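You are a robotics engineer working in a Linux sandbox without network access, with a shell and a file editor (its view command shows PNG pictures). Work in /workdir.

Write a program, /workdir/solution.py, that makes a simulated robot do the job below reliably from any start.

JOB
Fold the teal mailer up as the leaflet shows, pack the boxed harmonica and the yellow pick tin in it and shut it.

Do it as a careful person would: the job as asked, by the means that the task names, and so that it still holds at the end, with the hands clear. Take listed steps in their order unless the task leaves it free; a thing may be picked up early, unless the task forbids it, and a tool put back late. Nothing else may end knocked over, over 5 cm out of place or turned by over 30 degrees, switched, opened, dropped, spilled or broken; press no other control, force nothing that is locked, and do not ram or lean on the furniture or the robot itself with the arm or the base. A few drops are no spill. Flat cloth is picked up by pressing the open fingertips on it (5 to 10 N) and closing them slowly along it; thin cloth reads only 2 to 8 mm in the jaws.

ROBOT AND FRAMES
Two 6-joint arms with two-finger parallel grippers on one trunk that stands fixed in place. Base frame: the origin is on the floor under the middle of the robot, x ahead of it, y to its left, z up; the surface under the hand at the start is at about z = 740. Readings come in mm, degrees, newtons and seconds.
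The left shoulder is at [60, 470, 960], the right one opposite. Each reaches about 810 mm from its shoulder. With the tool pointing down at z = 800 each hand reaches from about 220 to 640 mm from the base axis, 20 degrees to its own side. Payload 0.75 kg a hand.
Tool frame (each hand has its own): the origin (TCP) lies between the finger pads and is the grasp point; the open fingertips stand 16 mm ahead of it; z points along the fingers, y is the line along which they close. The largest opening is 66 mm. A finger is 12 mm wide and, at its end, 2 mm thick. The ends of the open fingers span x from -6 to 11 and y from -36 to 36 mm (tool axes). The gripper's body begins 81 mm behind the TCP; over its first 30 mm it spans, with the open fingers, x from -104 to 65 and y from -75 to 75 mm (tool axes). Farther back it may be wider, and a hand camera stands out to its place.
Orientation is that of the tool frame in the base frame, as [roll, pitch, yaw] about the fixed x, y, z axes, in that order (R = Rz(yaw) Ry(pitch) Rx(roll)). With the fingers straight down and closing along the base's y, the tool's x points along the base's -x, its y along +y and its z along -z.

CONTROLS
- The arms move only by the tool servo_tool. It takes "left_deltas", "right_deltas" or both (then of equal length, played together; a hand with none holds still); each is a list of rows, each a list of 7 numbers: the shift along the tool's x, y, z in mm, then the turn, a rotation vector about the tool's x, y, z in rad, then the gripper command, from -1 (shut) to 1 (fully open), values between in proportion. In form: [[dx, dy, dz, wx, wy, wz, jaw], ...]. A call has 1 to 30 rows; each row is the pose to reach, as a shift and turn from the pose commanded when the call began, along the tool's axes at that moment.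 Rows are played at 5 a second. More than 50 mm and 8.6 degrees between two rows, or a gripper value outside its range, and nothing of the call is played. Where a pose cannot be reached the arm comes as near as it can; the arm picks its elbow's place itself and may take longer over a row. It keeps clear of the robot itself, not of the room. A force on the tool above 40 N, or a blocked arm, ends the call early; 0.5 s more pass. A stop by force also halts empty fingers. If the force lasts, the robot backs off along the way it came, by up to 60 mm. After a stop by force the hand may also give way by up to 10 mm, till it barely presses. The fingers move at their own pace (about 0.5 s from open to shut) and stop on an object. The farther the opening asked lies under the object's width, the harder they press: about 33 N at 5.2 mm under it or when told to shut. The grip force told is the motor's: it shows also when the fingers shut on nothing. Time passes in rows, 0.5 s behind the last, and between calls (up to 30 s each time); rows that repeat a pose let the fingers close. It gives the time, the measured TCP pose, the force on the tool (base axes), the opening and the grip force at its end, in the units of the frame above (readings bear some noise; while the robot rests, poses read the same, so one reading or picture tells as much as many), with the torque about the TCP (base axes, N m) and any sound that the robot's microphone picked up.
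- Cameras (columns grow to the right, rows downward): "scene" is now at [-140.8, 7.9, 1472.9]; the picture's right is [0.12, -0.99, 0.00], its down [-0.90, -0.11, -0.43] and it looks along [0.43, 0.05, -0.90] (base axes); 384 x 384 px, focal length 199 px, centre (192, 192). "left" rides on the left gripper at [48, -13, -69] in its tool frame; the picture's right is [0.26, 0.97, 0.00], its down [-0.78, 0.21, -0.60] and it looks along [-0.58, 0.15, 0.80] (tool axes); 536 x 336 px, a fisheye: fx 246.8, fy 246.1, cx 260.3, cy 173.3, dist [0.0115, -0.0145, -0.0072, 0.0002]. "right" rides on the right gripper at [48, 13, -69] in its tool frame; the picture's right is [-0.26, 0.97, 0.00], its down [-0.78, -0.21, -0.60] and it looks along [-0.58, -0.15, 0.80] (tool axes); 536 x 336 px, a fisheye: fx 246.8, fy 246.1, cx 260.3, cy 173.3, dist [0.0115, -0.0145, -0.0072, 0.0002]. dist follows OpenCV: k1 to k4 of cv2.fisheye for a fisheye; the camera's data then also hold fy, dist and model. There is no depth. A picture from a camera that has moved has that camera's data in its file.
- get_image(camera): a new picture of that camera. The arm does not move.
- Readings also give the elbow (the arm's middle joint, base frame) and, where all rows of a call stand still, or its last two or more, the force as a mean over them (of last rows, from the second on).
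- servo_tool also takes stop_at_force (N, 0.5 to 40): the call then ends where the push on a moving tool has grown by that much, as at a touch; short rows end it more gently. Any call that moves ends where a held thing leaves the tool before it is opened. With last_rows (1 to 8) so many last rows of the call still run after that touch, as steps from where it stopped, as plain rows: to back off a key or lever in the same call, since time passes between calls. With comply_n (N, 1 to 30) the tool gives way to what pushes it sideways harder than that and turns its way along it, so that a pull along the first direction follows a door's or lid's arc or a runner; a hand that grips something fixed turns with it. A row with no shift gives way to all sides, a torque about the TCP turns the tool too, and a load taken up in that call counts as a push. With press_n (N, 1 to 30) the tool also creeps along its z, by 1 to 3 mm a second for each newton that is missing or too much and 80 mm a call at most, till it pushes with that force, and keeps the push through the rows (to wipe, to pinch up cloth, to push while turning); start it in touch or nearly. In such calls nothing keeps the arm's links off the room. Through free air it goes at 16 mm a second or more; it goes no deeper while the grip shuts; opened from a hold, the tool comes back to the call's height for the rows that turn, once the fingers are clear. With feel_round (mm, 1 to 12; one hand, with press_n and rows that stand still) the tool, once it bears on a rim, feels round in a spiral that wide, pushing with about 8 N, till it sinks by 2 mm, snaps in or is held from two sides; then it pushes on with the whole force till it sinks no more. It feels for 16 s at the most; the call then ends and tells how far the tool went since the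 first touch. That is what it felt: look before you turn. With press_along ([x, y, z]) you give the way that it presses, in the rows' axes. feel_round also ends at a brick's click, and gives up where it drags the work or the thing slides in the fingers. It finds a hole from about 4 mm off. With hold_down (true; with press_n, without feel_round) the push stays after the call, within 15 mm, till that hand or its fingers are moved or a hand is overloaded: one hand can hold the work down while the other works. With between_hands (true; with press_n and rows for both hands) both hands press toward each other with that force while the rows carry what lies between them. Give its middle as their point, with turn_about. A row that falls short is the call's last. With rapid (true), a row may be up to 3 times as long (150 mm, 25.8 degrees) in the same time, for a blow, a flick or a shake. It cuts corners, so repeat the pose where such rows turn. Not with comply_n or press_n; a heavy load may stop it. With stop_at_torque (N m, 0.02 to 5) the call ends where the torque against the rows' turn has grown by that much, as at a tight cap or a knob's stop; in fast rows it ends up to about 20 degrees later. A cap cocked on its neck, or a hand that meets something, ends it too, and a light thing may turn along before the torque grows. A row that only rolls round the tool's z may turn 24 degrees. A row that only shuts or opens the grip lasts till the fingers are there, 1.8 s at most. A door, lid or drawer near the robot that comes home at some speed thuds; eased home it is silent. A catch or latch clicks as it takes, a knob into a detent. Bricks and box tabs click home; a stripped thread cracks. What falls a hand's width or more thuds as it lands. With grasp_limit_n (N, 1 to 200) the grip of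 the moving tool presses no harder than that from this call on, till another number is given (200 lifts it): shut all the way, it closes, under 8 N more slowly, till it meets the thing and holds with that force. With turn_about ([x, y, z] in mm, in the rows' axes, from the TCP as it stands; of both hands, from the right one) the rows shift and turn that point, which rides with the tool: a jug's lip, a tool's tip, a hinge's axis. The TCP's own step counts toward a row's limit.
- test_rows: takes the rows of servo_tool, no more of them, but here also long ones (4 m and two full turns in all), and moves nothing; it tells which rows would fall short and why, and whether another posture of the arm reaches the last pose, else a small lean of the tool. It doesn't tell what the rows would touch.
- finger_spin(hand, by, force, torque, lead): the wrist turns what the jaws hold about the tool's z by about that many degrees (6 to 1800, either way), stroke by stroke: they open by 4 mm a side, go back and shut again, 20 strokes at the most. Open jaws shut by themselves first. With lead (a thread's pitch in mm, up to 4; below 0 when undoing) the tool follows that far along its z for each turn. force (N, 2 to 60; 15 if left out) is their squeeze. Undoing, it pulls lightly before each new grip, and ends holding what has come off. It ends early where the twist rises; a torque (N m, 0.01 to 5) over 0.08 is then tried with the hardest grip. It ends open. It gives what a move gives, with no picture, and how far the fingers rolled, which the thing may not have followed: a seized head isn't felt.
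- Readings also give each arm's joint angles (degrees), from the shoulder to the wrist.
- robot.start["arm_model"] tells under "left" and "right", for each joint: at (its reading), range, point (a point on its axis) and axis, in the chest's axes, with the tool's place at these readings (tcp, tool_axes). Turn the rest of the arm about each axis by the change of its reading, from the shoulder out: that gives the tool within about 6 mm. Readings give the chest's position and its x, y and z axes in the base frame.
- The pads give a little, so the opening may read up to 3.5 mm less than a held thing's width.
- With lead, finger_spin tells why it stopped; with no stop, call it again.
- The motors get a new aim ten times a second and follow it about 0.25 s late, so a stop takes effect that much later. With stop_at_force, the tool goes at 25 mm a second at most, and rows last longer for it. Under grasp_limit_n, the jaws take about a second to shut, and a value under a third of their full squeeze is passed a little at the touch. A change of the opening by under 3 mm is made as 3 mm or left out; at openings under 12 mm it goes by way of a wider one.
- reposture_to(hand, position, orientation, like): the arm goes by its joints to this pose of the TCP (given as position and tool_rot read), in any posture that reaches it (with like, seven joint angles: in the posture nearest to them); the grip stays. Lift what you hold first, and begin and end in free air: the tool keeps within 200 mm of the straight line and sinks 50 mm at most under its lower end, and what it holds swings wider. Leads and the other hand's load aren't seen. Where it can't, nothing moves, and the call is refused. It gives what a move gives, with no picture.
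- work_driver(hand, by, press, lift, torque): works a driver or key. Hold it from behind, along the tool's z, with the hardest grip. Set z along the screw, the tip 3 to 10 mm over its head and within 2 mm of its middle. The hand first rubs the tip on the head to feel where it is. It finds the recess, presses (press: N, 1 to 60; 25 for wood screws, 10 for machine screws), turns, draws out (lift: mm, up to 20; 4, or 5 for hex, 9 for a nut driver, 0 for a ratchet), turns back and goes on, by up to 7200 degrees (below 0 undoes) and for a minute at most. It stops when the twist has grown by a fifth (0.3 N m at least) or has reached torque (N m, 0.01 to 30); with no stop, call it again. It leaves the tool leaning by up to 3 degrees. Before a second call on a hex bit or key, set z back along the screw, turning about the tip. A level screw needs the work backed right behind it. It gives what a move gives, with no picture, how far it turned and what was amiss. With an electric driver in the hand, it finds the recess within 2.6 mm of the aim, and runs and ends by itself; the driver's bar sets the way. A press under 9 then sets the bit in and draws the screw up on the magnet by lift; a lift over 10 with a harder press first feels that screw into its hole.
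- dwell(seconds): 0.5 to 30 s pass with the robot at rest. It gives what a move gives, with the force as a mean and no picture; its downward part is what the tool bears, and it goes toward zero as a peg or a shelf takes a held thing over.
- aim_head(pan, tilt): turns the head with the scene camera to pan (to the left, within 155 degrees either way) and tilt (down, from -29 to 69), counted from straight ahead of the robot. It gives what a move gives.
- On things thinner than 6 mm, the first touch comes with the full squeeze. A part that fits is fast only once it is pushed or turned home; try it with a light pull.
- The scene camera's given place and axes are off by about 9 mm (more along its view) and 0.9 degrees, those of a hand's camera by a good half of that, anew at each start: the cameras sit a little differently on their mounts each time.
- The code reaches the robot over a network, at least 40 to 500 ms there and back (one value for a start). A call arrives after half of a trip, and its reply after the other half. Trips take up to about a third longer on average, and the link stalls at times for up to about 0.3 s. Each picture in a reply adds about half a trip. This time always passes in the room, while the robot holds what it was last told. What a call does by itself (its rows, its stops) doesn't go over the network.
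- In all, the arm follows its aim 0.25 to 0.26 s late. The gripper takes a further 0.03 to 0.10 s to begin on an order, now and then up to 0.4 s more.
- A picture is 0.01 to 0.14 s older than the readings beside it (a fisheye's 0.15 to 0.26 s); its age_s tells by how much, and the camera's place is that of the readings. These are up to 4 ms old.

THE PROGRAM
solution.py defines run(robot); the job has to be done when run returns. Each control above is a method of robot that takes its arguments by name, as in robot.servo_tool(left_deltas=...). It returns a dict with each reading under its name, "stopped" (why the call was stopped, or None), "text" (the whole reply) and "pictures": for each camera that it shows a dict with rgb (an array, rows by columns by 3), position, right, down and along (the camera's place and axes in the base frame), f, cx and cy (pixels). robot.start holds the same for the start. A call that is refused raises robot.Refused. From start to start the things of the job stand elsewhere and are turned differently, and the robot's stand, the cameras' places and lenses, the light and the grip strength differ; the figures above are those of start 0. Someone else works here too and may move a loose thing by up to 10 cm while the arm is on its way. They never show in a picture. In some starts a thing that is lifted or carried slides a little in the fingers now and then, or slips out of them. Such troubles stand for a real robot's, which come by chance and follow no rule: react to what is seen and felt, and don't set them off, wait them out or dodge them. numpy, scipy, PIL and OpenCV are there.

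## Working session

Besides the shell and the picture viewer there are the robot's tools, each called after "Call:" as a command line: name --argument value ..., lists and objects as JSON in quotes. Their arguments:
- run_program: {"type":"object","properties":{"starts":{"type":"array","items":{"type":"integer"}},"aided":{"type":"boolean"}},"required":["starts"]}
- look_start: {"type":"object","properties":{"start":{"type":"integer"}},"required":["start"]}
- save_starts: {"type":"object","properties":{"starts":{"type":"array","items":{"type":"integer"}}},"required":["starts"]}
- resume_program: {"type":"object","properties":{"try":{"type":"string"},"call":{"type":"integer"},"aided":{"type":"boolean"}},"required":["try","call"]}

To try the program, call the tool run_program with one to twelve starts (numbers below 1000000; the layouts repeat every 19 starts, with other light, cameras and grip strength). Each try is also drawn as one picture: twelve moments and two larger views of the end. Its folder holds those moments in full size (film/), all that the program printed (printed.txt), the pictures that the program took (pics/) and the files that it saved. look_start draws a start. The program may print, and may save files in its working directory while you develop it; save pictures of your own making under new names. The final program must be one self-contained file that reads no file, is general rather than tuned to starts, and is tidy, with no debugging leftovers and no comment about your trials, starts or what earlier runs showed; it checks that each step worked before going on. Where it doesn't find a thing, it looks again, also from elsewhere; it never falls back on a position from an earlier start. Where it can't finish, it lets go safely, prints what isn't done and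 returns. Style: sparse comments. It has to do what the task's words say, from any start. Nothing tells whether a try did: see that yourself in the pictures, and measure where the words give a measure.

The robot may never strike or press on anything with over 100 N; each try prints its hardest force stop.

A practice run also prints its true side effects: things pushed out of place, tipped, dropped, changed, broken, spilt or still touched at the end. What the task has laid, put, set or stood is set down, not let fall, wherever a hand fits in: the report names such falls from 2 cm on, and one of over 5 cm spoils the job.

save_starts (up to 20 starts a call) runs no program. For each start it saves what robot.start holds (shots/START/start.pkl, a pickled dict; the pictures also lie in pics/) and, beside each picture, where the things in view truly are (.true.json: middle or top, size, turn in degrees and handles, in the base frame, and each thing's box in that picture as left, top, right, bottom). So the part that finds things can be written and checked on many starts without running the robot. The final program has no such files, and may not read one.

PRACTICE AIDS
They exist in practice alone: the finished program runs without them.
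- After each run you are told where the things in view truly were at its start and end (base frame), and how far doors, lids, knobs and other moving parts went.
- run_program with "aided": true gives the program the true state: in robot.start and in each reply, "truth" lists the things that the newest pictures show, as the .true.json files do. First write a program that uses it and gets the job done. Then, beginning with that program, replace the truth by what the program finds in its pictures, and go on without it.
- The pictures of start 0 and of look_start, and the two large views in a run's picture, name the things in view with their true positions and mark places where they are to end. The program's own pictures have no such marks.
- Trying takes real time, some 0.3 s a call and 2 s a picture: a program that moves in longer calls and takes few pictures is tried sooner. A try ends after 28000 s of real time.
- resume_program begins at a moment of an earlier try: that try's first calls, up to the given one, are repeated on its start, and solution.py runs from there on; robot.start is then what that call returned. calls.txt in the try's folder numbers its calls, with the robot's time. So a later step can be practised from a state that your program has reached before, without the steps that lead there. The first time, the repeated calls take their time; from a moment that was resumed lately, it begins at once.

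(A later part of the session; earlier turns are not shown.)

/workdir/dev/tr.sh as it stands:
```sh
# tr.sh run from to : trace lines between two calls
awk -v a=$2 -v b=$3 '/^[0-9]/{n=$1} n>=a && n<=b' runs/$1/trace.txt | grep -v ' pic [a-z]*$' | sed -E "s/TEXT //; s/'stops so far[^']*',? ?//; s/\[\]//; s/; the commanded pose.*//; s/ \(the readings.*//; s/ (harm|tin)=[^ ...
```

Call:
run_program --starts '[32,37,29,33,34,21]' --aided true

```text
start 32: the program ran to its end; ended at 1144 s after 500 calls; force stops 0; side effects: none; picture: runs/064_start32/film.png
truly, at the start (base frame, mm): teal mailer middle [266.0, -2.0, 741.0], turned -62.0 degrees; boxed harmonica middle [427.0, 320.0, 750.0], turned -81.0 degrees; teal mailer inside top [270.0, 0.0, 743.0], turned -62.0 degrees; yellow pick tin middle [335.0, -280.0, 748.0], turned -90.0 degrees; teal mailer right outer wall middle [323.0, -107.0, 741.0], turned to -0.0 degrees (shut 90.0, open 0.0); teal mailer right wall top middle [338.0, -136.0, 741.0], turned to 0.0 degrees (shut 90.0, open 0.0); teal mailer right inner wall middle [354.0, -166.0, 741.0], turned to 0.0 degrees (shut 90.0, open 0.0); teal mailer right back ear middle [390.0, -58.0, 741.0], turned to 0.0 degrees (shut 90.0, open 0.0); teal mailer right front ear middle [245.0, -136.0, 741.0], turned to -0.0 degrees (shut 90.0, open 0.0); teal mailer back wall middle [341.0, 38.0, 741.0], turned to -0.0 degrees (shut 90.0, open 0.0); teal mailer front wall middle [193.0, -41.0, 741.0], turned to 0.0 degrees (shut 90.0, open 0.0); teal mailer right lid wing middle [460.0, -11.0, 741.0], turned to 0.0 degrees (shut 90.0, open 0.0); teal mailer left back ear middle [288.0, 133.0, 741.0], turned to 0.0 degrees (shut 90.0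, open 0.0); teal mailer left outer wall middle [210.0, 103.0, 741.0], turned to -0.0 degrees (shut 90.0, open 0.0); teal mailer left wall top middle [194.0, 133.0, 741.0], turned to 0.0 degrees (shut 90.0, open 0.0); teal mailer left inner wall middle [179.0, 163.0, 741.0], turned to 0.0 degrees (shut 90.0, open 0.0)
truly, at the end (base frame, mm): teal mailer right wall top middle [261.0, -108.0, 802.0], turned to 93.6 degrees (shut 90.0, open 0.0); teal mailer right outer wall middle [260.0, -111.0, 772.0], turned to 89.6 degrees (shut 90.0, open 0.0); teal mailer right lid wing middle [267.0, -101.0, 778.0], turned to 93.0 degrees (shut 90.0, open 0.0); teal mailer right inner wall middle [263.0, -105.0, 772.0], turned to 85.7 degrees (shut 90.0, open 0.0); teal mailer left wall top middle [346.0, 40.0, 803.0], turned to 87.7 degrees (shut 90.0, open 0.0); teal mailer back wall middle [349.0, -60.0, 772.0], turned to 91.2 degrees (shut 90.0, open 0.0); teal mailer lid middle [304.0, -34.0, 800.0], turned to 91.3 degrees (shut 90.0, open 0.0); teal mailer left outer wall middle [347.0, 43.0, 772.0], turned to 89.5 degrees (shut 90.0, open 0.0); teal mailer left inner wall middle [344.0, 37.0, 773.0], turned to 91.6 degrees (shut 90.0, open 0.0); orange t-shirt middle [556.0, -435.0, 776.0], its own corners (two of the hem, then the upper outer ends) [[560.0, -514.0, 745.0], [552.0, -442.0, 745.0], [654.0, -386.0, 745.0], [479.0, -490.0, 745.0]], the middle of its top edge [578.0, -351.0, 749.0], 20% lying open; shirt basket middle [565.0, -438.0, 785.0], turned 0.0 degrees; teal mailer front wall middle [257.0, -8.0, 772.0], turned to 89.2 degrees (shut 90.0, open 0.0)
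truly, parts that move: teal mailer right outer wall turns from 90 (shut) to 0 (open) degrees: -0 at the start, -0 to 90.5 on the way, 89.6 at the end; teal mailer right wall top turns from 90 (shut) to 0 (open) degrees: 0 at the start, 0 to 95.6 on the way, 93.6 at the end; teal mailer right inner wall turns from 90 (shut) to 0 (open) degrees: 0 at the start, 0 to 110.8 on the way, 85.7 at the end; teal mailer right back ear turns from 90 (shut) to 0 (open) degrees: 0 at the start, -22.3 to 151.4 on the way, 89.5 at the end; teal mailer right front ear turns from 90 (shut) to 0 (open) degrees: -0 at the start, -29 to 147.5 on the way, 89.5 at the end; teal mailer back wall turns from 90 (shut) to 0 (open) degrees: -0 at the start, -0 to 145.9 on the way, 91.2 at the end; teal mailer front wall turns from 90 (shut) to 0 (open) degrees: 0 at the start, 0 to 147.3 on the way, 89.2 at the end; teal mailer right lid wing turns from 90 (shut) to 0 (open) degrees: 0 at the start, 0 to 162.6 on the way, 93 at the end
Trying to bend the tuck flap: the front wall has slid in the jaws
 at call 300
END

start 37: the program ran to its end; ended at 1016 s after 496 calls; force stops 0; side effects: none; picture: runs/064_start37/film.png
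truly, at the start (base frame, mm): teal mailer middle [321.0, 45.0, 741.0], turned -58.0 degrees; boxed harmonica middle [449.0, 335.0, 750.0], turned -115.0 degrees; teal mailer inside top [325.0, 48.0, 743.0], turned -58.0 degrees; yellow pick tin middle [335.0, -280.0, 748.0], turned -90.0 degrees; teal mailer left lid wing middle [411.0, 218.0, 741.0], turned to 0.0 degrees (shut 90.0, open 0.0); teal mailer left back ear middle [334.0, 181.0, 741.0], turned to 0.0 degrees (shut 90.0, open 0.0); teal mailer lid middle [463.0, 133.0, 741.0], turned to -0.0 degrees (shut 90.0, open 0.0); teal mailer back wall middle [393.0, 90.0, 741.0], turned to -0.0 degrees (shut 90.0, open 0.0); teal mailer left outer wall middle [259.0, 147.0, 741.0], turned to -0.0 degrees (shut 90.0, open 0.0); teal mailer left wall top middle [241.0, 175.0, 741.0], turned to 0.0 degrees (shut 90.0, open 0.0); teal mailer left inner wall middle [223.0, 204.0, 741.0], turned to 0.0 degrees (shut 90.0, open 0.0); teal mailer tuck flap middle [530.0, 174.0, 741.0], turned to -0.0 degrees (shut 90.0, open 0.0); teal mailer right front ear middle [308.0, -90.0, 741.0], turned to -0.0 degrees (shut 90.0, open 0.0); teal mailer right wall top middle [402.0, -85.0, 741.0], turned to 0.0 degrees (shut 90.0, open 0.0); teal mailer right outer wall middle [384.0, -56.0, 741.0], turned to -0.0 degrees (shut 90.0, open 0.0); teal mailer right inner wall middle [419.0, -113.0, 741.0], turned to 0.0 degrees (shut 90.0, open 0.0)
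truly, at the end (base frame, mm): teal mailer right wall top middle [255.0, -104.0, 802.0], turned to 93.6 degrees (shut 90.0, open 0.0); teal mailer right outer wall middle [253.0, -107.0, 772.0], turned to 89.6 degrees (shut 90.0, open 0.0); teal mailer right lid wing middle [261.0, -96.0, 778.0], turned to 93.5 degrees (shut 90.0, open 0.0); teal mailer right inner wall middle [257.0, -101.0, 772.0], turned to 85.7 degrees (shut 90.0, open 0.0); teal mailer left wall top middle [337.0, 45.0, 802.0], turned to 93.1 degrees (shut 90.0, open 0.0); teal mailer back wall middle [342.0, -55.0, 772.0], turned to 91.2 degrees (shut 90.0, open 0.0); teal mailer lid middle [296.0, -29.0, 800.0], turned to 91.3 degrees (shut 90.0, open 0.0); teal mailer left outer wall middle [339.0, 48.0, 772.0], turned to 89.6 degrees (shut 90.0, open 0.0); teal mailer left inner wall middle [335.0, 42.0, 772.0], turned to 86.2 degrees (shut 90.0, open 0.0); orange t-shirt middle [556.0, -435.0, 776.0], its own corners (two of the hem, then the upper outer ends) [[560.0, -514.0, 745.0], [552.0, -442.0, 745.0], [654.0, -386.0, 745.0], [479.0, -490.0, 745.0]], the middle of its top edge [578.0, -351.0, 749.0], 20% lying open; shirt basket middle [565.0, -438.0, 785.0], turned 0.0 degrees; teal mailer front wall middle [249.0, -3.0, 772.0], turned to 89.2 degrees (shut 90.0, open 0.0)
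truly, parts that move: teal mailer left lid wing turns from 90 (shut) to 0 (open) degrees: 0 at the start, -1.5 to 161.4 on the way, 94.3 at the end; teal mailer left back ear turns from 90 (shut) to 0 (open) degrees: 0 at the start, -31.4 to 148.2 on the way, 89.5 at the end; teal mailer lid turns from 90 (shut) to 0 (open) degrees: -0 at the start, -29.1 to 91.3 on the way, 91.3 at the end; teal mailer back wall turns from 90 (shut) to 0 (open) degrees: -0 at the start, -0 to 146 on the way, 91.2 at the end; teal mailer left outer wall turns from 90 (shut) to 0 (open) degrees: -0 at the start, -1.4 to 90.4 on the way, 89.6 at the end; teal mailer left wall top turns from 90 (shut) to 0 (open) degrees: 0 at the start, 0 to 99.3 on the way, 93.1 at the end; teal mailer left inner wall turns from 90 (shut) to 0 (open) degrees: 0 at the start, 0 to 107.6 on the way, 86.2 at the end; teal mailer tuck flap turns from 90 (shut) to 0 (open) degrees: -0 at the start, -0 to 120 on the way, 88.3 at the end
END

start 29: the program ran to its end; ended at 1220 s after 492 calls; force stops 0; side effects: none; picture: runs/064_start29/film.png
truly, at the start (base frame, mm): teal mailer middle [326.0, 68.0, 741.0], turned -118.0 degrees; boxed harmonica middle [436.0, 355.0, 750.0], turned -21.0 degrees; teal mailer inside top [330.0, 66.0, 743.0], turned -118.0 degrees; yellow pick tin middle [335.0, -280.0, 748.0], turned -90.0 degrees; teal mailer right wall top middle [254.0, -67.0, 741.0], turned to 0.0 degrees (shut 90.0, open 0.0); teal mailer right outer wall middle [270.0, -37.0, 741.0], turned to -0.0 degrees (shut 90.0, open 0.0); teal mailer right inner wall middle [238.0, -96.0, 741.0], turned to 0.0 degrees (shut 90.0, open 0.0); teal mailer right back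 ear middle [347.0, -67.0, 741.0], turned to 0.0 degrees (shut 90.0, open 0.0); teal mailer left inner wall middle [414.0, 231.0, 741.0], turned to 0.0 degrees (shut 90.0, open 0.0); teal mailer right front ear middle [202.0, 11.0, 741.0], turned to -0.0 degrees (shut 90.0, open 0.0); teal mailer left wall top middle [398.0, 202.0, 741.0], turned to 0.0 degrees (shut 90.0, open 0.0); teal mailer left outer wall middle [382.0, 172.0, 741.0], turned to -0.0 degrees (shut 90.0, open 0.0); teal mailer right lid wing middle [426.0, -99.0, 741.0], turned to 0.0 degrees (shut 90.0, open 0.0); teal mailer back wall middle [400.0, 28.0, 741.0], turned to -0.0 degrees (shut 90.0, open 0.0); teal mailer left front ear middle [305.0, 202.0, 741.0], turned to -0.0 degrees (shut 90.0, open 0.0); teal mailer left back ear middle [450.0, 124.0, 741.0], turned to 0.0 degrees (shut 90.0, open 0.0)
truly, at the end (base frame, mm): teal mailer right wall top middle [257.0, -105.0, 802.0], turned to 94.0 degrees (shut 90.0, open 0.0); teal mailer right outer wall middle [255.0, -108.0, 772.0], turned to 89.6 degrees (shut 90.0, open 0.0); teal mailer right lid wing middle [263.0, -97.0, 778.0], turned to 95.3 degrees (shut 90.0, open 0.0); teal mailer right inner wall middle [259.0, -102.0, 772.0], turned to 85.3 degrees (shut 90.0, open 0.0); teal mailer left wall top middle [340.0, 43.0, 802.0], turned to 93.1 degrees (shut 90.0, open 0.0); teal mailer back wall middle [345.0, -57.0, 772.0], turned to 91.3 degrees (shut 90.0, open 0.0); teal mailer lid middle [299.0, -31.0, 800.0], turned to 91.3 degrees (shut 90.0, open 0.0); teal mailer left outer wall middle [342.0, 46.0, 772.0], turned to 89.6 degrees (shut 90.0, open 0.0); teal mailer left inner wall middle [338.0, 40.0, 772.0], turned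 to 86.2 degrees (shut 90.0, open 0.0); orange t-shirt middle [556.0, -435.0, 776.0], its own corners (two of the hem, then the upper outer ends) [[560.0, -514.0, 745.0], [552.0, -442.0, 745.0], [654.0, -386.0, 745.0], [479.0, -490.0, 745.0]], the middle of its top edge [579.0, -351.0, 749.0], 20% lying open; shirt basket middle [565.0, -438.0, 785.0], turned 0.0 degrees; teal mailer front wall middle [251.0, -5.0, 772.0], turned to 89.2 degrees (shut 90.0, open 0.0)
truly, parts that move: teal mailer right wall top turns from 90 (shut) to 0 (open) degrees: 0 at the start, 0 to 97.5 on the way, 94 at the end; teal mailer right outer wall turns from 90 (shut) to 0 (open) degrees: -0 at the start, -0 to 90.5 on the way, 89.6 at the end; teal mailer right inner wall turns from 90 (shut) to 0 (open) degrees: 0 at the start, 0 to 110.8 on the way, 85.3 at the end; teal mailer right back ear turns from 90 (shut) to 0 (open) degrees: 0 at the start, -30.6 to 154.9 on the way, 89.5 at the end; teal mailer left inner wall turns from 90 (shut) to 0 (open) degrees: 0 at the start, -0.1 to 99.3 on the way, 86.2 at the end; teal mailer right front ear turns from 90 (shut) to 0 (open) degrees: -0 at the start, -27.9 to 141.4 on the way, 89.5 at the end; teal mailer left wall top turns from 90 (shut) to 0 (open) degrees: 0 at the start, 0 to 99.4 on the way, 93.1 at the end; teal mailer left outer wall turns from 90 (shut) to 0 (open) degrees: -0 at the start, -0.1 to 90.4 on the way, 89.6 at the end
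END

start 33: the program ran to its end; ended at 1608 s after 721 calls; force stops 0; side effects: none; picture: runs/064_start33/film.png
truly, at the start (base frame, mm): teal mailer middle [242.0, -2.0, 741.0], turned -90.0 degrees; boxed harmonica middle [359.0, 405.0, 750.0], turned -111.0 degrees; teal mailer inside top [246.0, -2.0, 743.0], turned -90.0 degrees; yellow pick tin middle [285.0, -280.0, 748.0], turned -90.0 degrees; teal mailer right back ear middle [325.0, -110.0, 741.0], turned to 0.0 degrees (shut 90.0, open 0.0); teal mailer left back ear middle [325.0, 107.0, 741.0], turned to 0.0 degrees (shut 90.0, open 0.0); teal mailer right outer wall middle [243.0, -121.0, 741.0], turned to -0.0 degrees (shut 90.0, open 0.0); teal mailer right wall top middle [243.0, -154.0, 741.0], turned to 0.0 degrees (shut 90.0, open 0.0); teal mailer left lid wing middle [409.0, 98.0, 741.0], turned to 0.0 degrees (shut 90.0, open 0.0); teal mailer right lid wing middle [409.0, -101.0, 741.0], turned to 0.0 degrees (shut 90.0, open 0.0); teal mailer right inner wall middle [243.0, -188.0, 741.0], turned to 0.0 degrees (shut 90.0, open 0.0); teal mailer left inner wall middle [242.0, 185.0, 741.0], turned to 0.0 degrees (shut 90.0, open 0.0); teal mailer left wall top middle [242.0, 151.0, 741.0], turned to 0.0 degrees (shut 90.0, open 0.0); teal mailer back wall middle [327.0, -1.0, 741.0], turned to -0.0 degrees (shut 90.0, open 0.0); teal mailer left outer wall middle [242.0, 117.0, 741.0], turned to -0.0 degrees (shut 90.0, open 0.0); teal mailer lid middle [409.0, -1.0, 741.0], turned to -0.0 degrees (shut 90.0, open 0.0)
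truly, at the end (base frame, mm): teal mailer right wall top middle [254.0, -103.0, 803.0], turned to 82.5 degrees (shut 90.0, open 0.0); teal mailer right outer wall middle [253.0, -106.0, 772.0], turned to 89.6 degrees (shut 90.0, open 0.0); teal mailer right inner wall middle [256.0, -100.0, 773.0], turned to 96.8 degrees (shut 90.0, open 0.0); teal mailer left wall top middle [340.0, 44.0, 802.0], turned to 91.1 degrees (shut 90.0, open 0.0); orange t-shirt middle [506.0, -435.0, 776.0], its own corners (two of the hem, then the upper outer ends) [[510.0, -514.0, 745.0], [502.0, -442.0, 745.0], [604.0, -386.0, 745.0], [429.0, -490.0, 745.0]], the middle of its top edge [528.0, -351.0, 749.0], 20% lying open; teal mailer back wall middle [343.0, -56.0, 772.0], turned to 91.2 degrees (shut 90.0, open 0.0); teal mailer lid middle [297.0, -30.0, 800.0], turned to 91.3 degrees (shut 90.0, open 0.0); shirt basket middle [515.0, -438.0, 785.0], turned 0.0 degrees; teal mailer left outer wall middle [342.0, 47.0, 772.0], turned to 89.6 degrees (shut 90.0, open 0.0); teal mailer left inner wall middle [338.0, 41.0, 772.0], turned to 88.2 degrees (shut 90.0, open 0.0); teal mailer front wall middle [251.0, -2.0, 772.0], turned to 89.2 degrees (shut 90.0, open 0.0); mailer leaflet middle [694.0, 113.0, 873.0], turned -79.0 degrees
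truly, parts that move: teal mailer right back ear turns from 90 (shut) to 0 (open) degrees: 0 at the start, -10.5 to 155.3 on the way, 89.5 at the end; teal mailer left back ear turns from 90 (shut) to 0 (open) degrees: 0 at the start, -23.7 to 146.8 on the way, 89.5 at the end; teal mailer right outer wall turns from 90 (shut) to 0 (open) degrees: -0 at the start, -0 to 90.5 on the way, 89.6 at the end; teal mailer right wall top turns from 90 (shut) to 0 (open) degrees: 0 at the start, 0 to 85.7 on the way, 82.5 at the end; teal mailer left lid wing turns from 90 (shut) to 0 (open) degrees: 0 at the start, -1.2 to 162.4 on the way, 95.3 at the end; teal mailer right lid wing turns from 90 (shut) to 0 (open) degrees: 0 at the start, 0 to 161.9 on the way, 95.1 at the end; teal mailer right inner wall turns from 90 (shut) to 0 (open) degrees: 0 at the start, 0 to 112 on the way, 96.8 at the end; teal mailer left inner wall turns from 90 (shut) to 0 (open) degrees: 0 at the start, 0 to 110.1 on the way, 88.2 at the end
Trying to raise, roll and lock the right side wall: the tabs do not click
 at call 289
Trying to raise, roll and lock the right side wall: the tabs do not click
 at call 355
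Trying to raise, roll and lock the right side wall: the tabs do not click
 at call 421
END

start 34: the program ran to its end; ended at 1055 s after 479 calls; force stops 0; side effects: none; picture: runs/064_start34/film.png
truly, at the start (base frame, mm): teal mailer middle [339.0, -4.0, 741.0], turned -58.0 degrees; boxed harmonica middle [436.0, 314.0, 750.0], turned -29.0 degrees; teal mailer inside top [342.0, -2.0, 743.0], turned -58.0 degrees; yellow pick tin middle [335.0, -280.0, 748.0], turned -90.0 degrees; teal mailer right front ear middle [326.0, -140.0, 741.0], turned to -0.0 degrees (shut 90.0, open 0.0); teal mailer right outer wall middle [402.0, -105.0, 741.0], turned to -0.0 degrees (shut 90.0, open 0.0); teal mailer right wall top middle [419.0, -134.0, 741.0], turned to 0.0 degrees (shut 90.0, open 0.0); teal mailer front wall middle [268.0, -48.0, 741.0], turned to 0.0 degrees (shut 90.0, open 0.0); teal mailer right inner wall middle [437.0, -162.0, 741.0], turned to 0.0 degrees (shut 90.0, open 0.0); teal mailer right back ear middle [466.0, -52.0, 741.0], turned to 0.0 degrees (shut 90.0, open 0.0); teal mailer back wall middle [410.0, 41.0, 741.0], turned to -0.0 degrees (shut 90.0, open 0.0); teal mailer left front ear middle [211.0, 45.0, 741.0], turned to -0.0 degrees (shut 90.0, open 0.0); teal mailer left back ear middle [352.0, 132.0, 741.0], turned to 0.0 degrees (shut 90.0, open 0.0); teal mailer left wall top middle [258.0, 126.0, 741.0], turned to 0.0 degrees (shut 90.0, open 0.0); teal mailer left inner wall middle [240.0, 154.0, 741.0], turned to 0.0 degrees (shut 90.0, open 0.0); teal mailer left outer wall middle [276.0, 97.0, 741.0], turned to -0.0 degrees (shut 90.0, open 0.0)
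truly, at the end (base frame, mm): teal mailer right wall top middle [257.0, -103.0, 802.0], turned to 90.5 degrees (shut 90.0, open 0.0); teal mailer right outer wall middle [255.0, -106.0, 772.0], turned to 89.5 degrees (shut 90.0, open 0.0); teal mailer right lid wing middle [263.0, -95.0, 778.0], turned to 94.6 degrees (shut 90.0, open 0.0); teal mailer right inner wall middle [259.0, -100.0, 772.0], turned to 88.8 degrees (shut 90.0, open 0.0); teal mailer left wall top middle [344.0, 43.0, 802.0], turned to 92.8 degrees (shut 90.0, open 0.0); teal mailer back wall middle [346.0, -58.0, 772.0], turned to 91.2 degrees (shut 90.0, open 0.0); teal mailer lid middle [301.0, -30.0, 800.0], turned to 91.3 degrees (shut 90.0, open 0.0); teal mailer left outer wall middle [346.0, 46.0, 772.0], turned to 89.6 degrees (shut 90.0, open 0.0); teal mailer left inner wall middle [343.0, 39.0, 772.0], turned to 86.5 degrees (shut 90.0, open 0.0); orange t-shirt middle [556.0, -435.0, 776.0], its own corners (two of the hem, then the upper outer ends) [[560.0, -514.0, 745.0], [552.0, -442.0, 745.0], [654.0, -386.0, 745.0], [479.0, -490.0, 745.0]], the middle of its top edge [579.0, -351.0, 749.0], 20% lying open; shirt basket middle [565.0, -438.0, 785.0], turned 0.0 degrees; teal mailer front wall middle [254.0, -3.0, 772.0], turned to 89.2 degrees (shut 90.0, open 0.0)
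truly, parts that move: teal mailer right front ear turns from 90 (shut) to 0 (open) degrees: -0 at the start, -27.9 to 143.2 on the way, 89.5 at the end; teal mailer right outer wall turns from 90 (shut) to 0 (open) degrees: -0 at the start, -0 to 90.5 on the way, 89.5 at the end; teal mailer right wall top turns from 90 (shut) to 0 (open) degrees: 0 at the start, 0 to 95.9 on the way, 90.5 at the end; teal mailer front wall turns from 90 (shut) to 0 (open) degrees: 0 at the start, 0 to 147 on the way, 89.2 at the end; teal mailer right inner wall turns from 90 (shut) to 0 (open) degrees: 0 at the start, 0 to 110.8 on the way, 88.8 at the end; teal mailer right back ear turns from 90 (shut) to 0 (open) degrees: 0 at the start, -20.3 to 150.6 on the way, 89.5 at the end; teal mailer back wall turns from 90 (shut) to 0 (open) degrees: -0 at the start, -0 to 145.2 on the way, 91.2 at the end; teal mailer left front ear turns from 90 (shut) to 0 (open) degrees: -0 at the start, -27.9 to 148.4 on the way, 89.5 at the end
END

start 21: the program ran to its end; ended at 997 s after 481 calls; force stops 0; side effects: none; picture: runs/064_start21/film.png
truly, at the start (base frame, mm): teal mailer middle [242.0, -18.0, 741.0], turned -93.0 degrees; boxed harmonica middle [350.0, 326.0, 750.0], turned 125.0 degrees; teal mailer inside top [246.0, -18.0, 743.0], turned -93.0 degrees; yellow pick tin middle [285.0, -280.0, 748.0], turned -90.0 degrees; teal mailer left back ear middle [330.0, 86.0, 741.0], turned to 0.0 degrees (shut 90.0, open 0.0); teal mailer left inner wall middle [251.0, 168.0, 741.0], turned to 0.0 degrees (shut 90.0, open 0.0); teal mailer left wall top middle [250.0, 134.0, 741.0], turned to 0.0 degrees (shut 90.0, open 0.0); teal mailer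 left lid wing middle [413.0, 72.0, 741.0], turned to 0.0 degrees (shut 90.0, open 0.0); teal mailer left outer wall middle [248.0, 101.0, 741.0], turned to -0.0 degrees (shut 90.0, open 0.0); teal mailer right outer wall middle [236.0, -137.0, 741.0], turned to -0.0 degrees (shut 90.0, open 0.0); teal mailer right back ear middle [319.0, -131.0, 741.0], turned to 0.0 degrees (shut 90.0, open 0.0); teal mailer right wall top middle [234.0, -171.0, 741.0], turned to 0.0 degrees (shut 90.0, open 0.0); teal mailer back wall middle [326.0, -23.0, 741.0], turned to -0.0 degrees (shut 90.0, open 0.0); teal mailer right inner wall middle [232.0, -204.0, 741.0], turned to 0.0 degrees (shut 90.0, open 0.0); teal mailer right front ear middle [154.0, -122.0, 741.0], turned to -0.0 degrees (shut 90.0, open 0.0); teal mailer right lid wing middle [403.0, -126.0, 741.0], turned to 0.0 degrees (shut 90.0, open 0.0)
truly, at the end (base frame, mm): teal mailer right wall top middle [259.0, -107.0, 802.0], turned to 91.1 degrees (shut 90.0, open 0.0); teal mailer right outer wall middle [257.0, -110.0, 772.0], turned to 89.5 degrees (shut 90.0, open 0.0); teal mailer right lid wing middle [265.0, -99.0, 778.0], turned to 94.2 degrees (shut 90.0, open 0.0); teal mailer right inner wall middle [261.0, -104.0, 772.0], turned to 88.3 degrees (shut 90.0, open 0.0); teal mailer left wall top middle [347.0, 39.0, 803.0], turned to 88.1 degrees (shut 90.0, open 0.0); orange t-shirt middle [506.0, -435.0, 776.0], its own corners (two of the hem, then the upper outer ends) [[510.0, -514.0, 745.0], [502.0, -442.0, 745.0], [604.0, -386.0, 745.0], [429.0, -490.0, 745.0]], the middle of its top edge [528.0, -351.0, 749.0], 20% lying open; teal mailer back wall middle [348.0, -61.0, 772.0], turned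 to 91.2 degrees (shut 90.0, open 0.0); teal mailer lid middle [303.0, -34.0, 800.0], turned to 91.3 degrees (shut 90.0, open 0.0); shirt basket middle [515.0, -438.0, 785.0], turned 0.0 degrees; teal mailer left outer wall middle [349.0, 42.0, 772.0], turned to 89.5 degrees (shut 90.0, open 0.0); teal mailer left inner wall middle [345.0, 36.0, 773.0], turned to 91.3 degrees (shut 90.0, open 0.0); teal mailer front wall middle [257.0, -6.0, 772.0], turned to 89.2 degrees (shut 90.0, open 0.0)
truly, parts that move: teal mailer left back ear turns from 90 (shut) to 0 (open) degrees: 0 at the start, -22.7 to 148.6 on the way, 89.5 at the end; teal mailer left inner wall turns from 90 (shut) to 0 (open) degrees: 0 at the start, 0 to 109.2 on the way, 91.3 at the end; teal mailer left wall top turns from 90 (shut) to 0 (open) degrees: 0 at the start, 0 to 99.2 on the way, 88.1 at the end; teal mailer left lid wing turns from 90 (shut) to 0 (open) degrees: 0 at the start, -0.4 to 165.4 on the way, 96.2 at the end; teal mailer left outer wall turns from 90 (shut) to 0 (open) degrees: -0 at the start, -1 to 90.4 on the way, 89.5 at the end; teal mailer right outer wall turns from 90 (shut) to 0 (open) degrees: -0 at the start, -0 to 90.5 on the way, 89.5 at the end; teal mailer right back ear turns from 90 (shut) to 0 (open) degrees: 0 at the start, -31.8 to 151.8 on the way, 89.5 at the end; teal mailer right wall top turns from 90 (shut) to 0 (open) degrees: 0 at the start, 0 to 96.5 on the way, 91.1 at the end
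END
```

```bash
cd /workdir && awk '/^== 5/{f=1} /^== 6/{f=0} f' runs/064_start33/trace.txt | grep -vE 'retreat|settle|release|grasp|hover|survey|take:| pic [a-z]*$' | sed -E "s/TEXT //; s/'stops so far[^']*',? ?//; s/\[\]//" | cut -c1-165 | head -150
```

```text
== 5 raise, roll and lock the right side wall (after call 229)
236 lock_side:1280 r15:-21,-161,138 e-1,-1,-2 w65.9
   # see 1 far16 152/152-0 391,46,-18 jump -1,0,0 err 3,1,0 Rfe=81(84) *B=66(68) Lbe=88(84)
238 raise_side:1219 r15:-16,-218,75 e-1,1,0 w65.9
239 raise_side:1220 l6:-55,26,52 e-1,-1,-2 w2.0 Lo=9 box=386/48/-18/17/10
240 raise_side:1221 r3:-16,-215,37 e-1,0,0 w65.9
241 raise_side:1222 r6:-17,-173,36 e-2,1,0 w65.9
242 raise_side:1223 l7:-55,21,39 e-1,2,1 w2.0 r7:-16,-168,58 e-1,-1,-2 w65.9 Lo=1 Ri=6 Ro=14 Rt=7 box=387/49/-18/1/0
243 raise_side:1224 r29:-13,-49,109 e2,-2,0 w46.0 Rbe=93 Rfe=90 Ri=12 Ro=90 Rt=35 box=387/49/-18/0/0
244 raise_side:1225 r14:-15,-169,94 e0,1,1 w46.0 Rbe=92 Rfe=87 Ri=1 Ro=46 Rt=15 box=387/49/-18/1/0
245 raise_side:1226 r3:-15,-185,147 e0,0,0 w46.0
246 lock_side:1283 r15:-19,-161,138 e1,-1,-2 w65.9
   # see 1 far16 157/164-2 391,50,-18 jump 0,3,0 err 4,1,0 Rfe=81(87) *B=66(68) Lbe=89(84) Rbe=89(92) *Ro=46(46)
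248 right_back:1206 r17:147,-151,148 e-1,0,2 w0.0
249 right_back:1207 r4:120,-103,102 e-2,2,2 w0.0
253 right_back:1208 r17:56,-104,120 e3,1,0 w0.0 B=93 Rw=2 lid=-2
254 right_back:1209 r6:141,-145,141 e1,-1,-1 w0.0 B=81
255 lock_side:1289 r19:-19,-159,141 e1,1,1 w65.5
   # see 1 far16 168/176-4 391,49,-18 jump 0,-1,0 err 4,1,0 Rfe=82(87) *B=80(81) Lbe=90(84) Rbe=88(92)
257 right_back:1206 r17:122,-153,159 e0,-2,-1 w0.0
258 right_back:1207 r4:93,-105,116 e-3,0,2 w0.0
260 right_back:1208 r14:48,-106,120 e7,-1,1 w0.0 B=93 F=93 Rfe=88 Rw=5 box=387/48/-18/2/2 lid=1
261 right_back:1209 r6:117,-145,152 e3,0,-2 w0.0 B=81 F=90 Rfe=86 Rw=2 box=387/48/-18/1/0 lid=-2
262 lock_side:1289 r18:-18,-160,141 e2,0,1 w65.9
   # see 1 far16 167/175-3 391,48,-18 jump 0,0,0 err 4,0,0 Rfe=82(86) *B=80(81) Lbe=90(84) Rbe=88(92)
264 roll_side:1247 r17:-2,-205,104 e3,1,1 w49.9
265 roll_side:1248 r3:-3,-197,58 e2,0,-1 w49.9
269 roll_side:1251 r30:-3,-73,54 w43.7 Rbe=93 Rfe=90 Ri=20 Ro=90 Rt=78 box=387/48/-18/0/0
270 roll_side:1251 r6:-1,-76,31 e4,-2,5 w31.2 B=82 Ri=65 Rt=83 box=388/48/-18/0/0 ['stopped in row 6 (right hand): the held thing left the tool; the commanded pose i
271 roll_side:1251 r1:-1,-76,28 e4,-2,2 w31.6 Ri=66 Rt=84 box=388/48/-18/1/0
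272 roll_side:1253 l1:-53,18,39 e0,1,1 w2.0 box=388/48/-18/0/0
273 roll_side:1255 r4:-1,-86,26 e4,-1,-3 w21.8 Rbe=89 Ri=78 Ro=89 Rt=86 box=386/45/-18/1/0
274 roll_side:1255 r4:2,-87,28 e7,-2,-2 w12.9 B=82 Ri=104 Rt=71 box=389/47/-18/1/0 ['stopped in row 4 (right hand): the held thing left the tool; the commanded pose 
275 roll_side:1255 r1:1,-87,29 e6,-2,-1 w12.9 box=388/47/-18/1/0
276 roll_side:1257 r8:1,-89,30 e6,-4,-1 w8.2 Ri=111 Ro=90 Rt=69 box=388/47/-18/1/1
277 roll_side:1258 r11:-6,-93,9 e-1,-9,-22 w9.4 Ri=107 Rt=73 box=384/44/-19/1/0
278 roll_side:1257 r13:-1,-93,19 e4,-8,-12 w8.2 Lo=3 Ri=110 Rt=70 box=388/42/-18/7/3
279 roll_side:1258 r12:-7,-96,5 e-2,-11,-26 w9.4 Lo=1 Ri=107 Rt=73 box=383/42/-19/1/1
280 roll_side:1257 r14:0,-93,19 e5,-8,-12 w8.2 Lo=4 Ri=110 Rt=70 box=389/42/-18/8/4
281 roll_side:1258 r13:-7,-96,5 e-2,-11,-26 w9.0 F=90 Lo=1 Ri=107 Rt=73 box=383/41/-20/2/1
282 roll_side:1257 r15:0,-94,19 e5,-9,-12 w8.2 F=91 Lo=4 Ri=111 Rt=69 box=388/41/-18/9/5
283 roll_side:1258 r13:-7,-96,5 e-2,-12,-26 w9.0 F=90 Lo=1 Ri=108 Rt=72 box=383/41/-20/2/1
284 roll_side:1257 r15:0,-94,18 e5,-9,-13 w8.2 F=90 Lo=4 Ri=111 Rt=69 box=388/41/-18/8/4
285 roll_side:1258 r13:-7,-96,5 e-2,-12,-26 w9.0 F=90 Lo=1 Ri=108 Rt=72 box=383/41/-20/2/1
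286 roll_side:1257 r15:0,-94,18 e5,-9,-13 w8.2 Lo=4 Ri=112 Rt=68 box=388/41/-18/8/4
287 roll_side:1258 r13:-7,-96,5 e-2,-11,-26 w9.0 Lo=1 Ri=109 Rt=71 box=383/41/-20/2/1 lid=-3
288 roll_side:1262 r10:-2,-87,23 e3,-2,-2 w24.6 Ri=97 Ro=89 Rt=66 box=386/43/-19/2/1
289 roll_side:1263 r6:-4,-85,77 e1,-1,-3 w24.2 B=80 Rfe=89 Ri=67 Ro=85 Rt=48 box=387/43/-18/3/1
   # TROUBLE the tabs do not click
   # see 2 far16 460/467-1 393,50,-18 jump 1,2,0 err 4,3,0 *F=87(87) *Lfe=84(87) *Rfe=71(84) *B=79(80) *Lbe=83(84) *Rbe=83(87) *Ro=49(52) *Rt=45(48) *Ri=70(66)
   # see 2 far16 460/466-1 393,50,-18 jump 0,0,0 err 4,3,0 Lfe=84(87) Rfe=71(84) Rbe=84(87) Ro=49(52) Ri=69(66)
   # see 1 far0 98/104-1 393,45,-17 jump 0,-5,1 err 4,-2,1 Lfe=83(87) Rfe=71(84) Rbe=84(87) Ri=69(66)
318 lock_side:1283 r15:-24,-162,133 e-4,-2,-7 w65.5 F=90
   # see 1 far16 139/143-1 392,48,-18 jump 0,2,0 err 4,1,0 Lfe=83(87) Rfe=74(87) *B=77(79) Rbe=84(87) *Ro=49(51) Rt=44(48) Ri=69(66)
320 right_back:1206 r17:130,-153,162 e3,-2,4 w0.0 Rfe=87 box=388/47/-18/1/0
321 right_back:1207 r4:101,-104,117 e0,1,5 w0.0
325 right_back:1208 r12:57,-103,124 e5,2,4 w0.0 B=92
326 right_back:1209 r5:125,-144,156 e5,1,3 w0.0 B=81
327 lock_side:1289 r18:-16,-159,144 e4,1,4 w65.9 box=388/47/-19/1/0
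   # see 1 far16 152/156-0 392,48,-18 jump 0,0,0 err 4,1,1 Lfe=83(87) Rfe=74(87) *B=79(81) Rbe=84(88) Rt=44(48) Ri=69(66)
329 right_back:1206 r17:125,-152,160 e3,-2,0 w0.0
330 right_back:1207 r4:96,-104,115 e0,1,1 w0.0
331 right_back:1208 r14:49,-104,123 e9,1,3 w0.0 B=92 F=93 Rfe=88 Rw=2 box=388/46/-19/2/2 lid=2
332 right_back:1209 r6:120,-145,157 e5,-1,3 w0.0 B=81 F=91 Rw=2 box=388/46/-19/1/0 lid=-2
333 lock_side:1289 r18:-18,-160,142 e2,0,2 w65.5
   # see 1 far16 151/155-1 392,47,-19 jump 0,0,0 err 4,1,0 Lfe=83(87) Rfe=74(87) *B=79(81) Lbe=88(84) Rbe=84(88) Rt=44(48) Ri=69(66)
335 roll_side:1247 r30:-2,-149,112 w65.5 Rfe=87 box=389/46/-19/1/0
336 roll_side:1247 r4:-2,-148,108 e3,1,1 w65.5
337 roll_side:1248 r3:-5,-130,63 e0,0,0 w65.5
338 roll_side:1251 r26:1,-77,28 e6,-2,2 w32.0 Rbe=90 Rfe=90 Ri=89 Ro=90 Rt=61 box=389/47/-18/1/0
339 roll_side:1253 l1:-53,18,38 e1,-1,0 w2.0 box=389/47/-18/0/0
340 roll_side:1255 r4:3,-84,30 e8,1,1 w21.8 F=90 Ri=100 Rt=66 box=391/47/-18/1/0
341 roll_side:1255 r4:4,-85,32 e9,-1,2 w14.4 Ri=104 Rt=68 box=391/46/-18/1/0
342 roll_side:1257 r8:4,-87,32 e9,-2,1 w8.2 Ri=111 box=392/47/-18/1/0
343 roll_side:1258 r11:-2,-92,14 e3,-7,-17 w9.4 B=82 Ri=108 Rt=72 box=387/43/-20/1/0
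344 roll_side:1257 r13:3,-91,25 e8,-6,-6 w8.2 Lo=3 Ri=111 Rt=69 box=391/42/-19/7/4
345 roll_side:1258 r12:-4,-95,7 e1,-10,-24 w9.4 Lo=1 Ri=108 Rt=72 box=386/41/-20/1/0
346 roll_side:1257 r14:3,-93,23 e8,-8,-8 w8.6 Lo=4 Ri=111 Rt=69 box=391/40/-19/10/5
347 roll_side:1258 r13:-4,-97,6 e1,-12,-25 w9.0 F=89 Lo=1 Ri=108 Rt=73 box=385/39/-20/1/0
348 roll_side:1257 r15:3,-94,21 e8,-9,-10 w8.6 F=90 Lo=4 Ri=111 Rt=69 box=390/39/-19/9/5
349 roll_side:1258 r13:-4,-98,5 e1,-13,-26 w9.0 F=89 Lo=1 Ri=108 Rt=72 box=384/39/-20/1/0
350 roll_side:1257 r15:3,-95,22 e8,-10,-9 w8.6 F=91 Lo=5 Ri=111 Rt=69 box=390/38/-19/10/5
351 roll_side:1258 r13:-4,-97,5 e1,-12,-26 w9.0 F=89 Lo=1 Ri=108 Rt=72 box=384/39/-20/1/1
352 roll_side:1257 r15:3,-95,22 e8,-10,-9 w8.6 F=90 Lo=5 Ri=112 Rt=68 box=390/38/-19/10/5
353 roll_side:1258 r13:-5,-98,5 e0,-13,-26 w9.0 F=89 Lo=1 Ri=108 Rt=72 box=384/38/-20/1/1 lid=-3
354 roll_side:1262 r10:3,-86,26 e8,-2,1 w24.6 Ri=96 Ro=89 Rt=66 box=388/41/-19/2/1
355 roll_side:1263 r6:-1,-84,81 e4,0,1 w24.2 B=79 Rbe=87 Rfe=86 Ri=65 Ro=52 Rt=47 box=389/42/-19/2/1
   # TROUBLE the tabs do not click
   # see 2 far16 461/467-1 393,45,-18 jump 1,-2,0 err 3,3,0 *F=87(87) *Lfe=83(87) *Rfe=71(84) *B=78(79) *Lbe=83(84) *Rbe=85(87) *Ro=49(51) *Rt=45(47) *Ri=69(65)
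   # see 2 far16 459/464-1 393,45,-18 jump 0,0,0 err 3,3,0 Lfe=83(87) Rfe=70(84) Ri=69(65)
   # see 1 far0 80/86-1 393,40,-18 jump 0,-5,1 err 3,-2,0 Lfe=83(87) Rfe=70(84) Ro=43(51) Ri=69(65)
383 lock_side:1283 r15:-19,-163,138 e1,-3,-2 w65.9 Rfe=87 box=390/49/-18/1/0
   # see 1 far16 141/145-1 394,50,-18 jump 2,4,0 err 4,1,0 Lfe=83(87) Rfe=72(87) *B=76(78) *Ro=49(51)
385 right_back:1206 r17:130,-151,159 e1,0,2 w0.0
386 right_back:1207 r4:100,-104,114 e-3,1,2 w0.0
390 right_back:1208 r13:56,-106,119 e3,-1,-1 w0.0 B=93 lid=-2
391 right_back:1209 r5:123,-145,150 e2,0,-2 w0.0 B=81
392 lock_side:1289 r18:-19,-160,140 e1,0,0 w65.5
   # see 1 far16 152/155-2 393,49,-18 jump -1,-1,0 err 3,0,0 Lfe=83(87) Rfe=72(87) *B=79(81)
394 right_back:1206 r17:123,-152,159 e0,-1,-1 w0.0
395 right_back:1207 r4:94,-104,113 e-2,1,-1 w0.0
397 right_back:1208 r14:49,-107,119 e9,-2,0 w0.0 B=92 F=93 Rfe=88 Rw=3 box=390/49/-18/3/2 lid=1
398 right_back:1209 r6:115,-144,154 e0,0,0 w0.0 B=81 F=90 Rfe=87 Rw=2 box=390/49/-18/1/0 lid=-2
399 lock_side:1289 r18:-17,-162,141 e3,-2,1 w65.9
   # see 1 far16 153/157-1 393,50,-18 jump 0,0,0 err 3,1,0 Lfe=83(87) Rfe=74(87) *B=79(81) Lbe=88(84)
401 roll_side:1247 r30:-6,-150,110 w65.9
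402 roll_side:1247 r5:-5,-148,105 e0,0,-2 w65.9
403 roll_side:1248 r3:-5,-130,61 e0,0,-1 w65.9
404 roll_side:1251 r26:0,-77,28 e5,-3,2 w33.1 Rbe=89 Rfe=89 Ri=91 Ro=88 Rt=61 box=391/50/-18/1/0
405 roll_side:1253 l1:-52,17,38 e1,1,0 w2.0 box=391/50/-18/0/0
406 roll_side:1255 r4:0,-85,29 e5,0,0 w22.2 Ri=100 Ro=89 Rt=68 box=393/50/-18/1/0
407 roll_side:1255 r4:1,-83,32 e6,1,2 w14.0 Ri=104 box=394/50/-18/1/0
408 roll_side:1257 r8:2,-85,33 e7,0,2 w8.6 Ri=111 Rt=69 box=395/50/-18/2/1
409 roll_side:1258 r11:-3,-89,16 e2,-4,-15 w9.0 Ri=109 Rt=71 box=391/48/-19/1/0
410 roll_side:1257 r13:0,-89,25 e5,-4,-6 w8.2 B=82 Lo=2 Ri=112 Rt=68 box=394/46/-18/6/3
411 roll_side:1258 r12:-6,-93,6 e-1,-9,-25 w9.4 Lo=1 Ri=108 Rt=72 box=388/44/-19/2/1
412 roll_side:1257 r14:0,-91,21 e5,-7,-10 w8.6 Lo=4 Ri=112 Rt=68 box=394/43/-18/9/5
413 roll_side:1258 r13:-8,-95,5 e-3,-10,-26 w9.0 Lo=1 Ri=108 Rt=72 box=387/43/-20/2/1
414 roll_side:1257 r15:0,-92,21 e5,-7,-10 w8.6 Lo=5 Ri=111 Rt=69 box=394/43/-18/10/5
415 roll_side:1258 r13:-7,-95,5 e-2,-11,-26 w9.0 Lo=1 Ri=108 Rt=72 box=387/42/-20/2/1
416 roll_side:1257 r15:0,-92,21 e5,-8,-10 w8.6 Lo=5 Ri=112 Rt=68 box=394/42/-18/9/5
417 roll_side:1258 r13:-7,-95,5 e-2,-11,-26 w9.0 Lo=1 Ri=108 Rt=72 box=387/42/-20/2/1
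418 roll_side:1257 r15:1,-92,21 e6,-7,-10 w8.6 Lo=5 Ri=112 Rt=68 box=394/43/-18/9/5
419 roll_side:1258 r13:-7,-96,5 e-2,-11,-26 w9.0 Lo=1 Ri=108 Rt=72 box=387/42/-20/2/1
420 roll_side:1262 r10:-1,-85,26 e4,0,1 w24.2 Ri=96 Rt=66 box=391/44/-19/3/2
421 roll_side:1263 r6:-2,-84,79 e3,0,-1 w24.2 B=80 Ri=67 Ro=82 Rt=49 box=393/46/-18/3/2 lid=-3
   # TROUBLE the tabs do not click
   # see 2 far16 457/468-2 397,49,-17 jump 4,-1,1 err 4,3,1 *F=87(87) *Lfe=83(87) *Rfe=71(84) *B=79(80) *Lbe=83(84) *Rbe=63(87) *Ro=49(51) *Rt=50(48) *Ri=65(66)
   # see 2 far16 457/465-2 397,49,-17 jump 0,0,0 err 4,3,1 Lfe=83(87) Rfe=70(84) Rbe=62(87)
   # see 1 far0 95/101-1 398,44,-17 jump 1,-5,1 err 5,-2,1 F=84(87) Lfe=82(87) Rfe=70(84) Rbe=62(87)
449 lock_side:1283 r15:-19,-161,136 e1,-1,-4 w65.9 box=390/48/-18/1/0
   # see 1 far16 143/146-1 394,50,-18 jump 2,4,0 err 4,2,0 Lfe=82(87) Rfe=73(87) *B=77(79) Rbe=64(87) *Ro=49(51)
451 right_back:1206 r17:128,-151,159 e0,0,1 w0.0
452 right_back:1207 r4:100,-104,112 e-1,1,1 w0.0
453 right_back:1208 r12:56,-105,120 e3,0,0 w0.0 B=93 lid=-2
454 right_back:1209 r5:122,-146,151 e1,-2,-1 w0.0 B=81
455 lock_side:1289 r19:-19,-161,140 e1,-1,0 w65.9
   # see 1 far16 146/147-0 394,49,-18 jump 0,-1,0 err 4,1,0 Lfe=82(87) Rfe=73(86) *B=80(81) Lbe=87(84) Rbe=64(88)
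457 right_back:1206 r17:122,-151,161 e0,0,1 w0.0
458 right_back:1207 r4:94,-105,116 e-2,0,1 w0.0
460 right_back:1208 r14:48,-106,120 e8,-1,0 w0.0 B=92 F=93 Rfe=88 Rw=3 box=390/48/-18/3/3 lid=1
461 right_back:1209 r6:116,-144,153 e2,0,-1 w0.0 B=81 F=90 Rfe=86 Rw=2 box=390/48/-18/1/0 lid=-2
462 lock_side:1289 r18:-18,-159,141 e2,1,1 w65.5
   # see 1 far16 147/150-0 394,49,-18 jump 0,0,0 err 4,1,0 Lfe=82(87) Rfe=73(86) *B=80(81) Lbe=88(84) Rbe=66(88)
464 roll_side:1247 r30:-7,-149,111 w65.5
465 roll_side:1247 r5:-5,-148,106 e0,0,-1 w65.5
466 roll_side:1248 r3:-5,-131,62 e0,-2,-1 w65.5
468 roll_side:1251 r26:-1,-75,30 e4,-1,4 w32.0 Rbe=90 Rfe=90 Ri=88 Ro=90 Rt=61 box=391/50/-17/0/0
469 roll_side:1253 l1:-54,18,38 e0,2,0 w2.0 box=391/51/-17/1/0
470 roll_side:1255 r4:-1,-84,28 e4,1,-1 w22.2 Ri=101 Rt=67 box=392/51/-18/1/0
```

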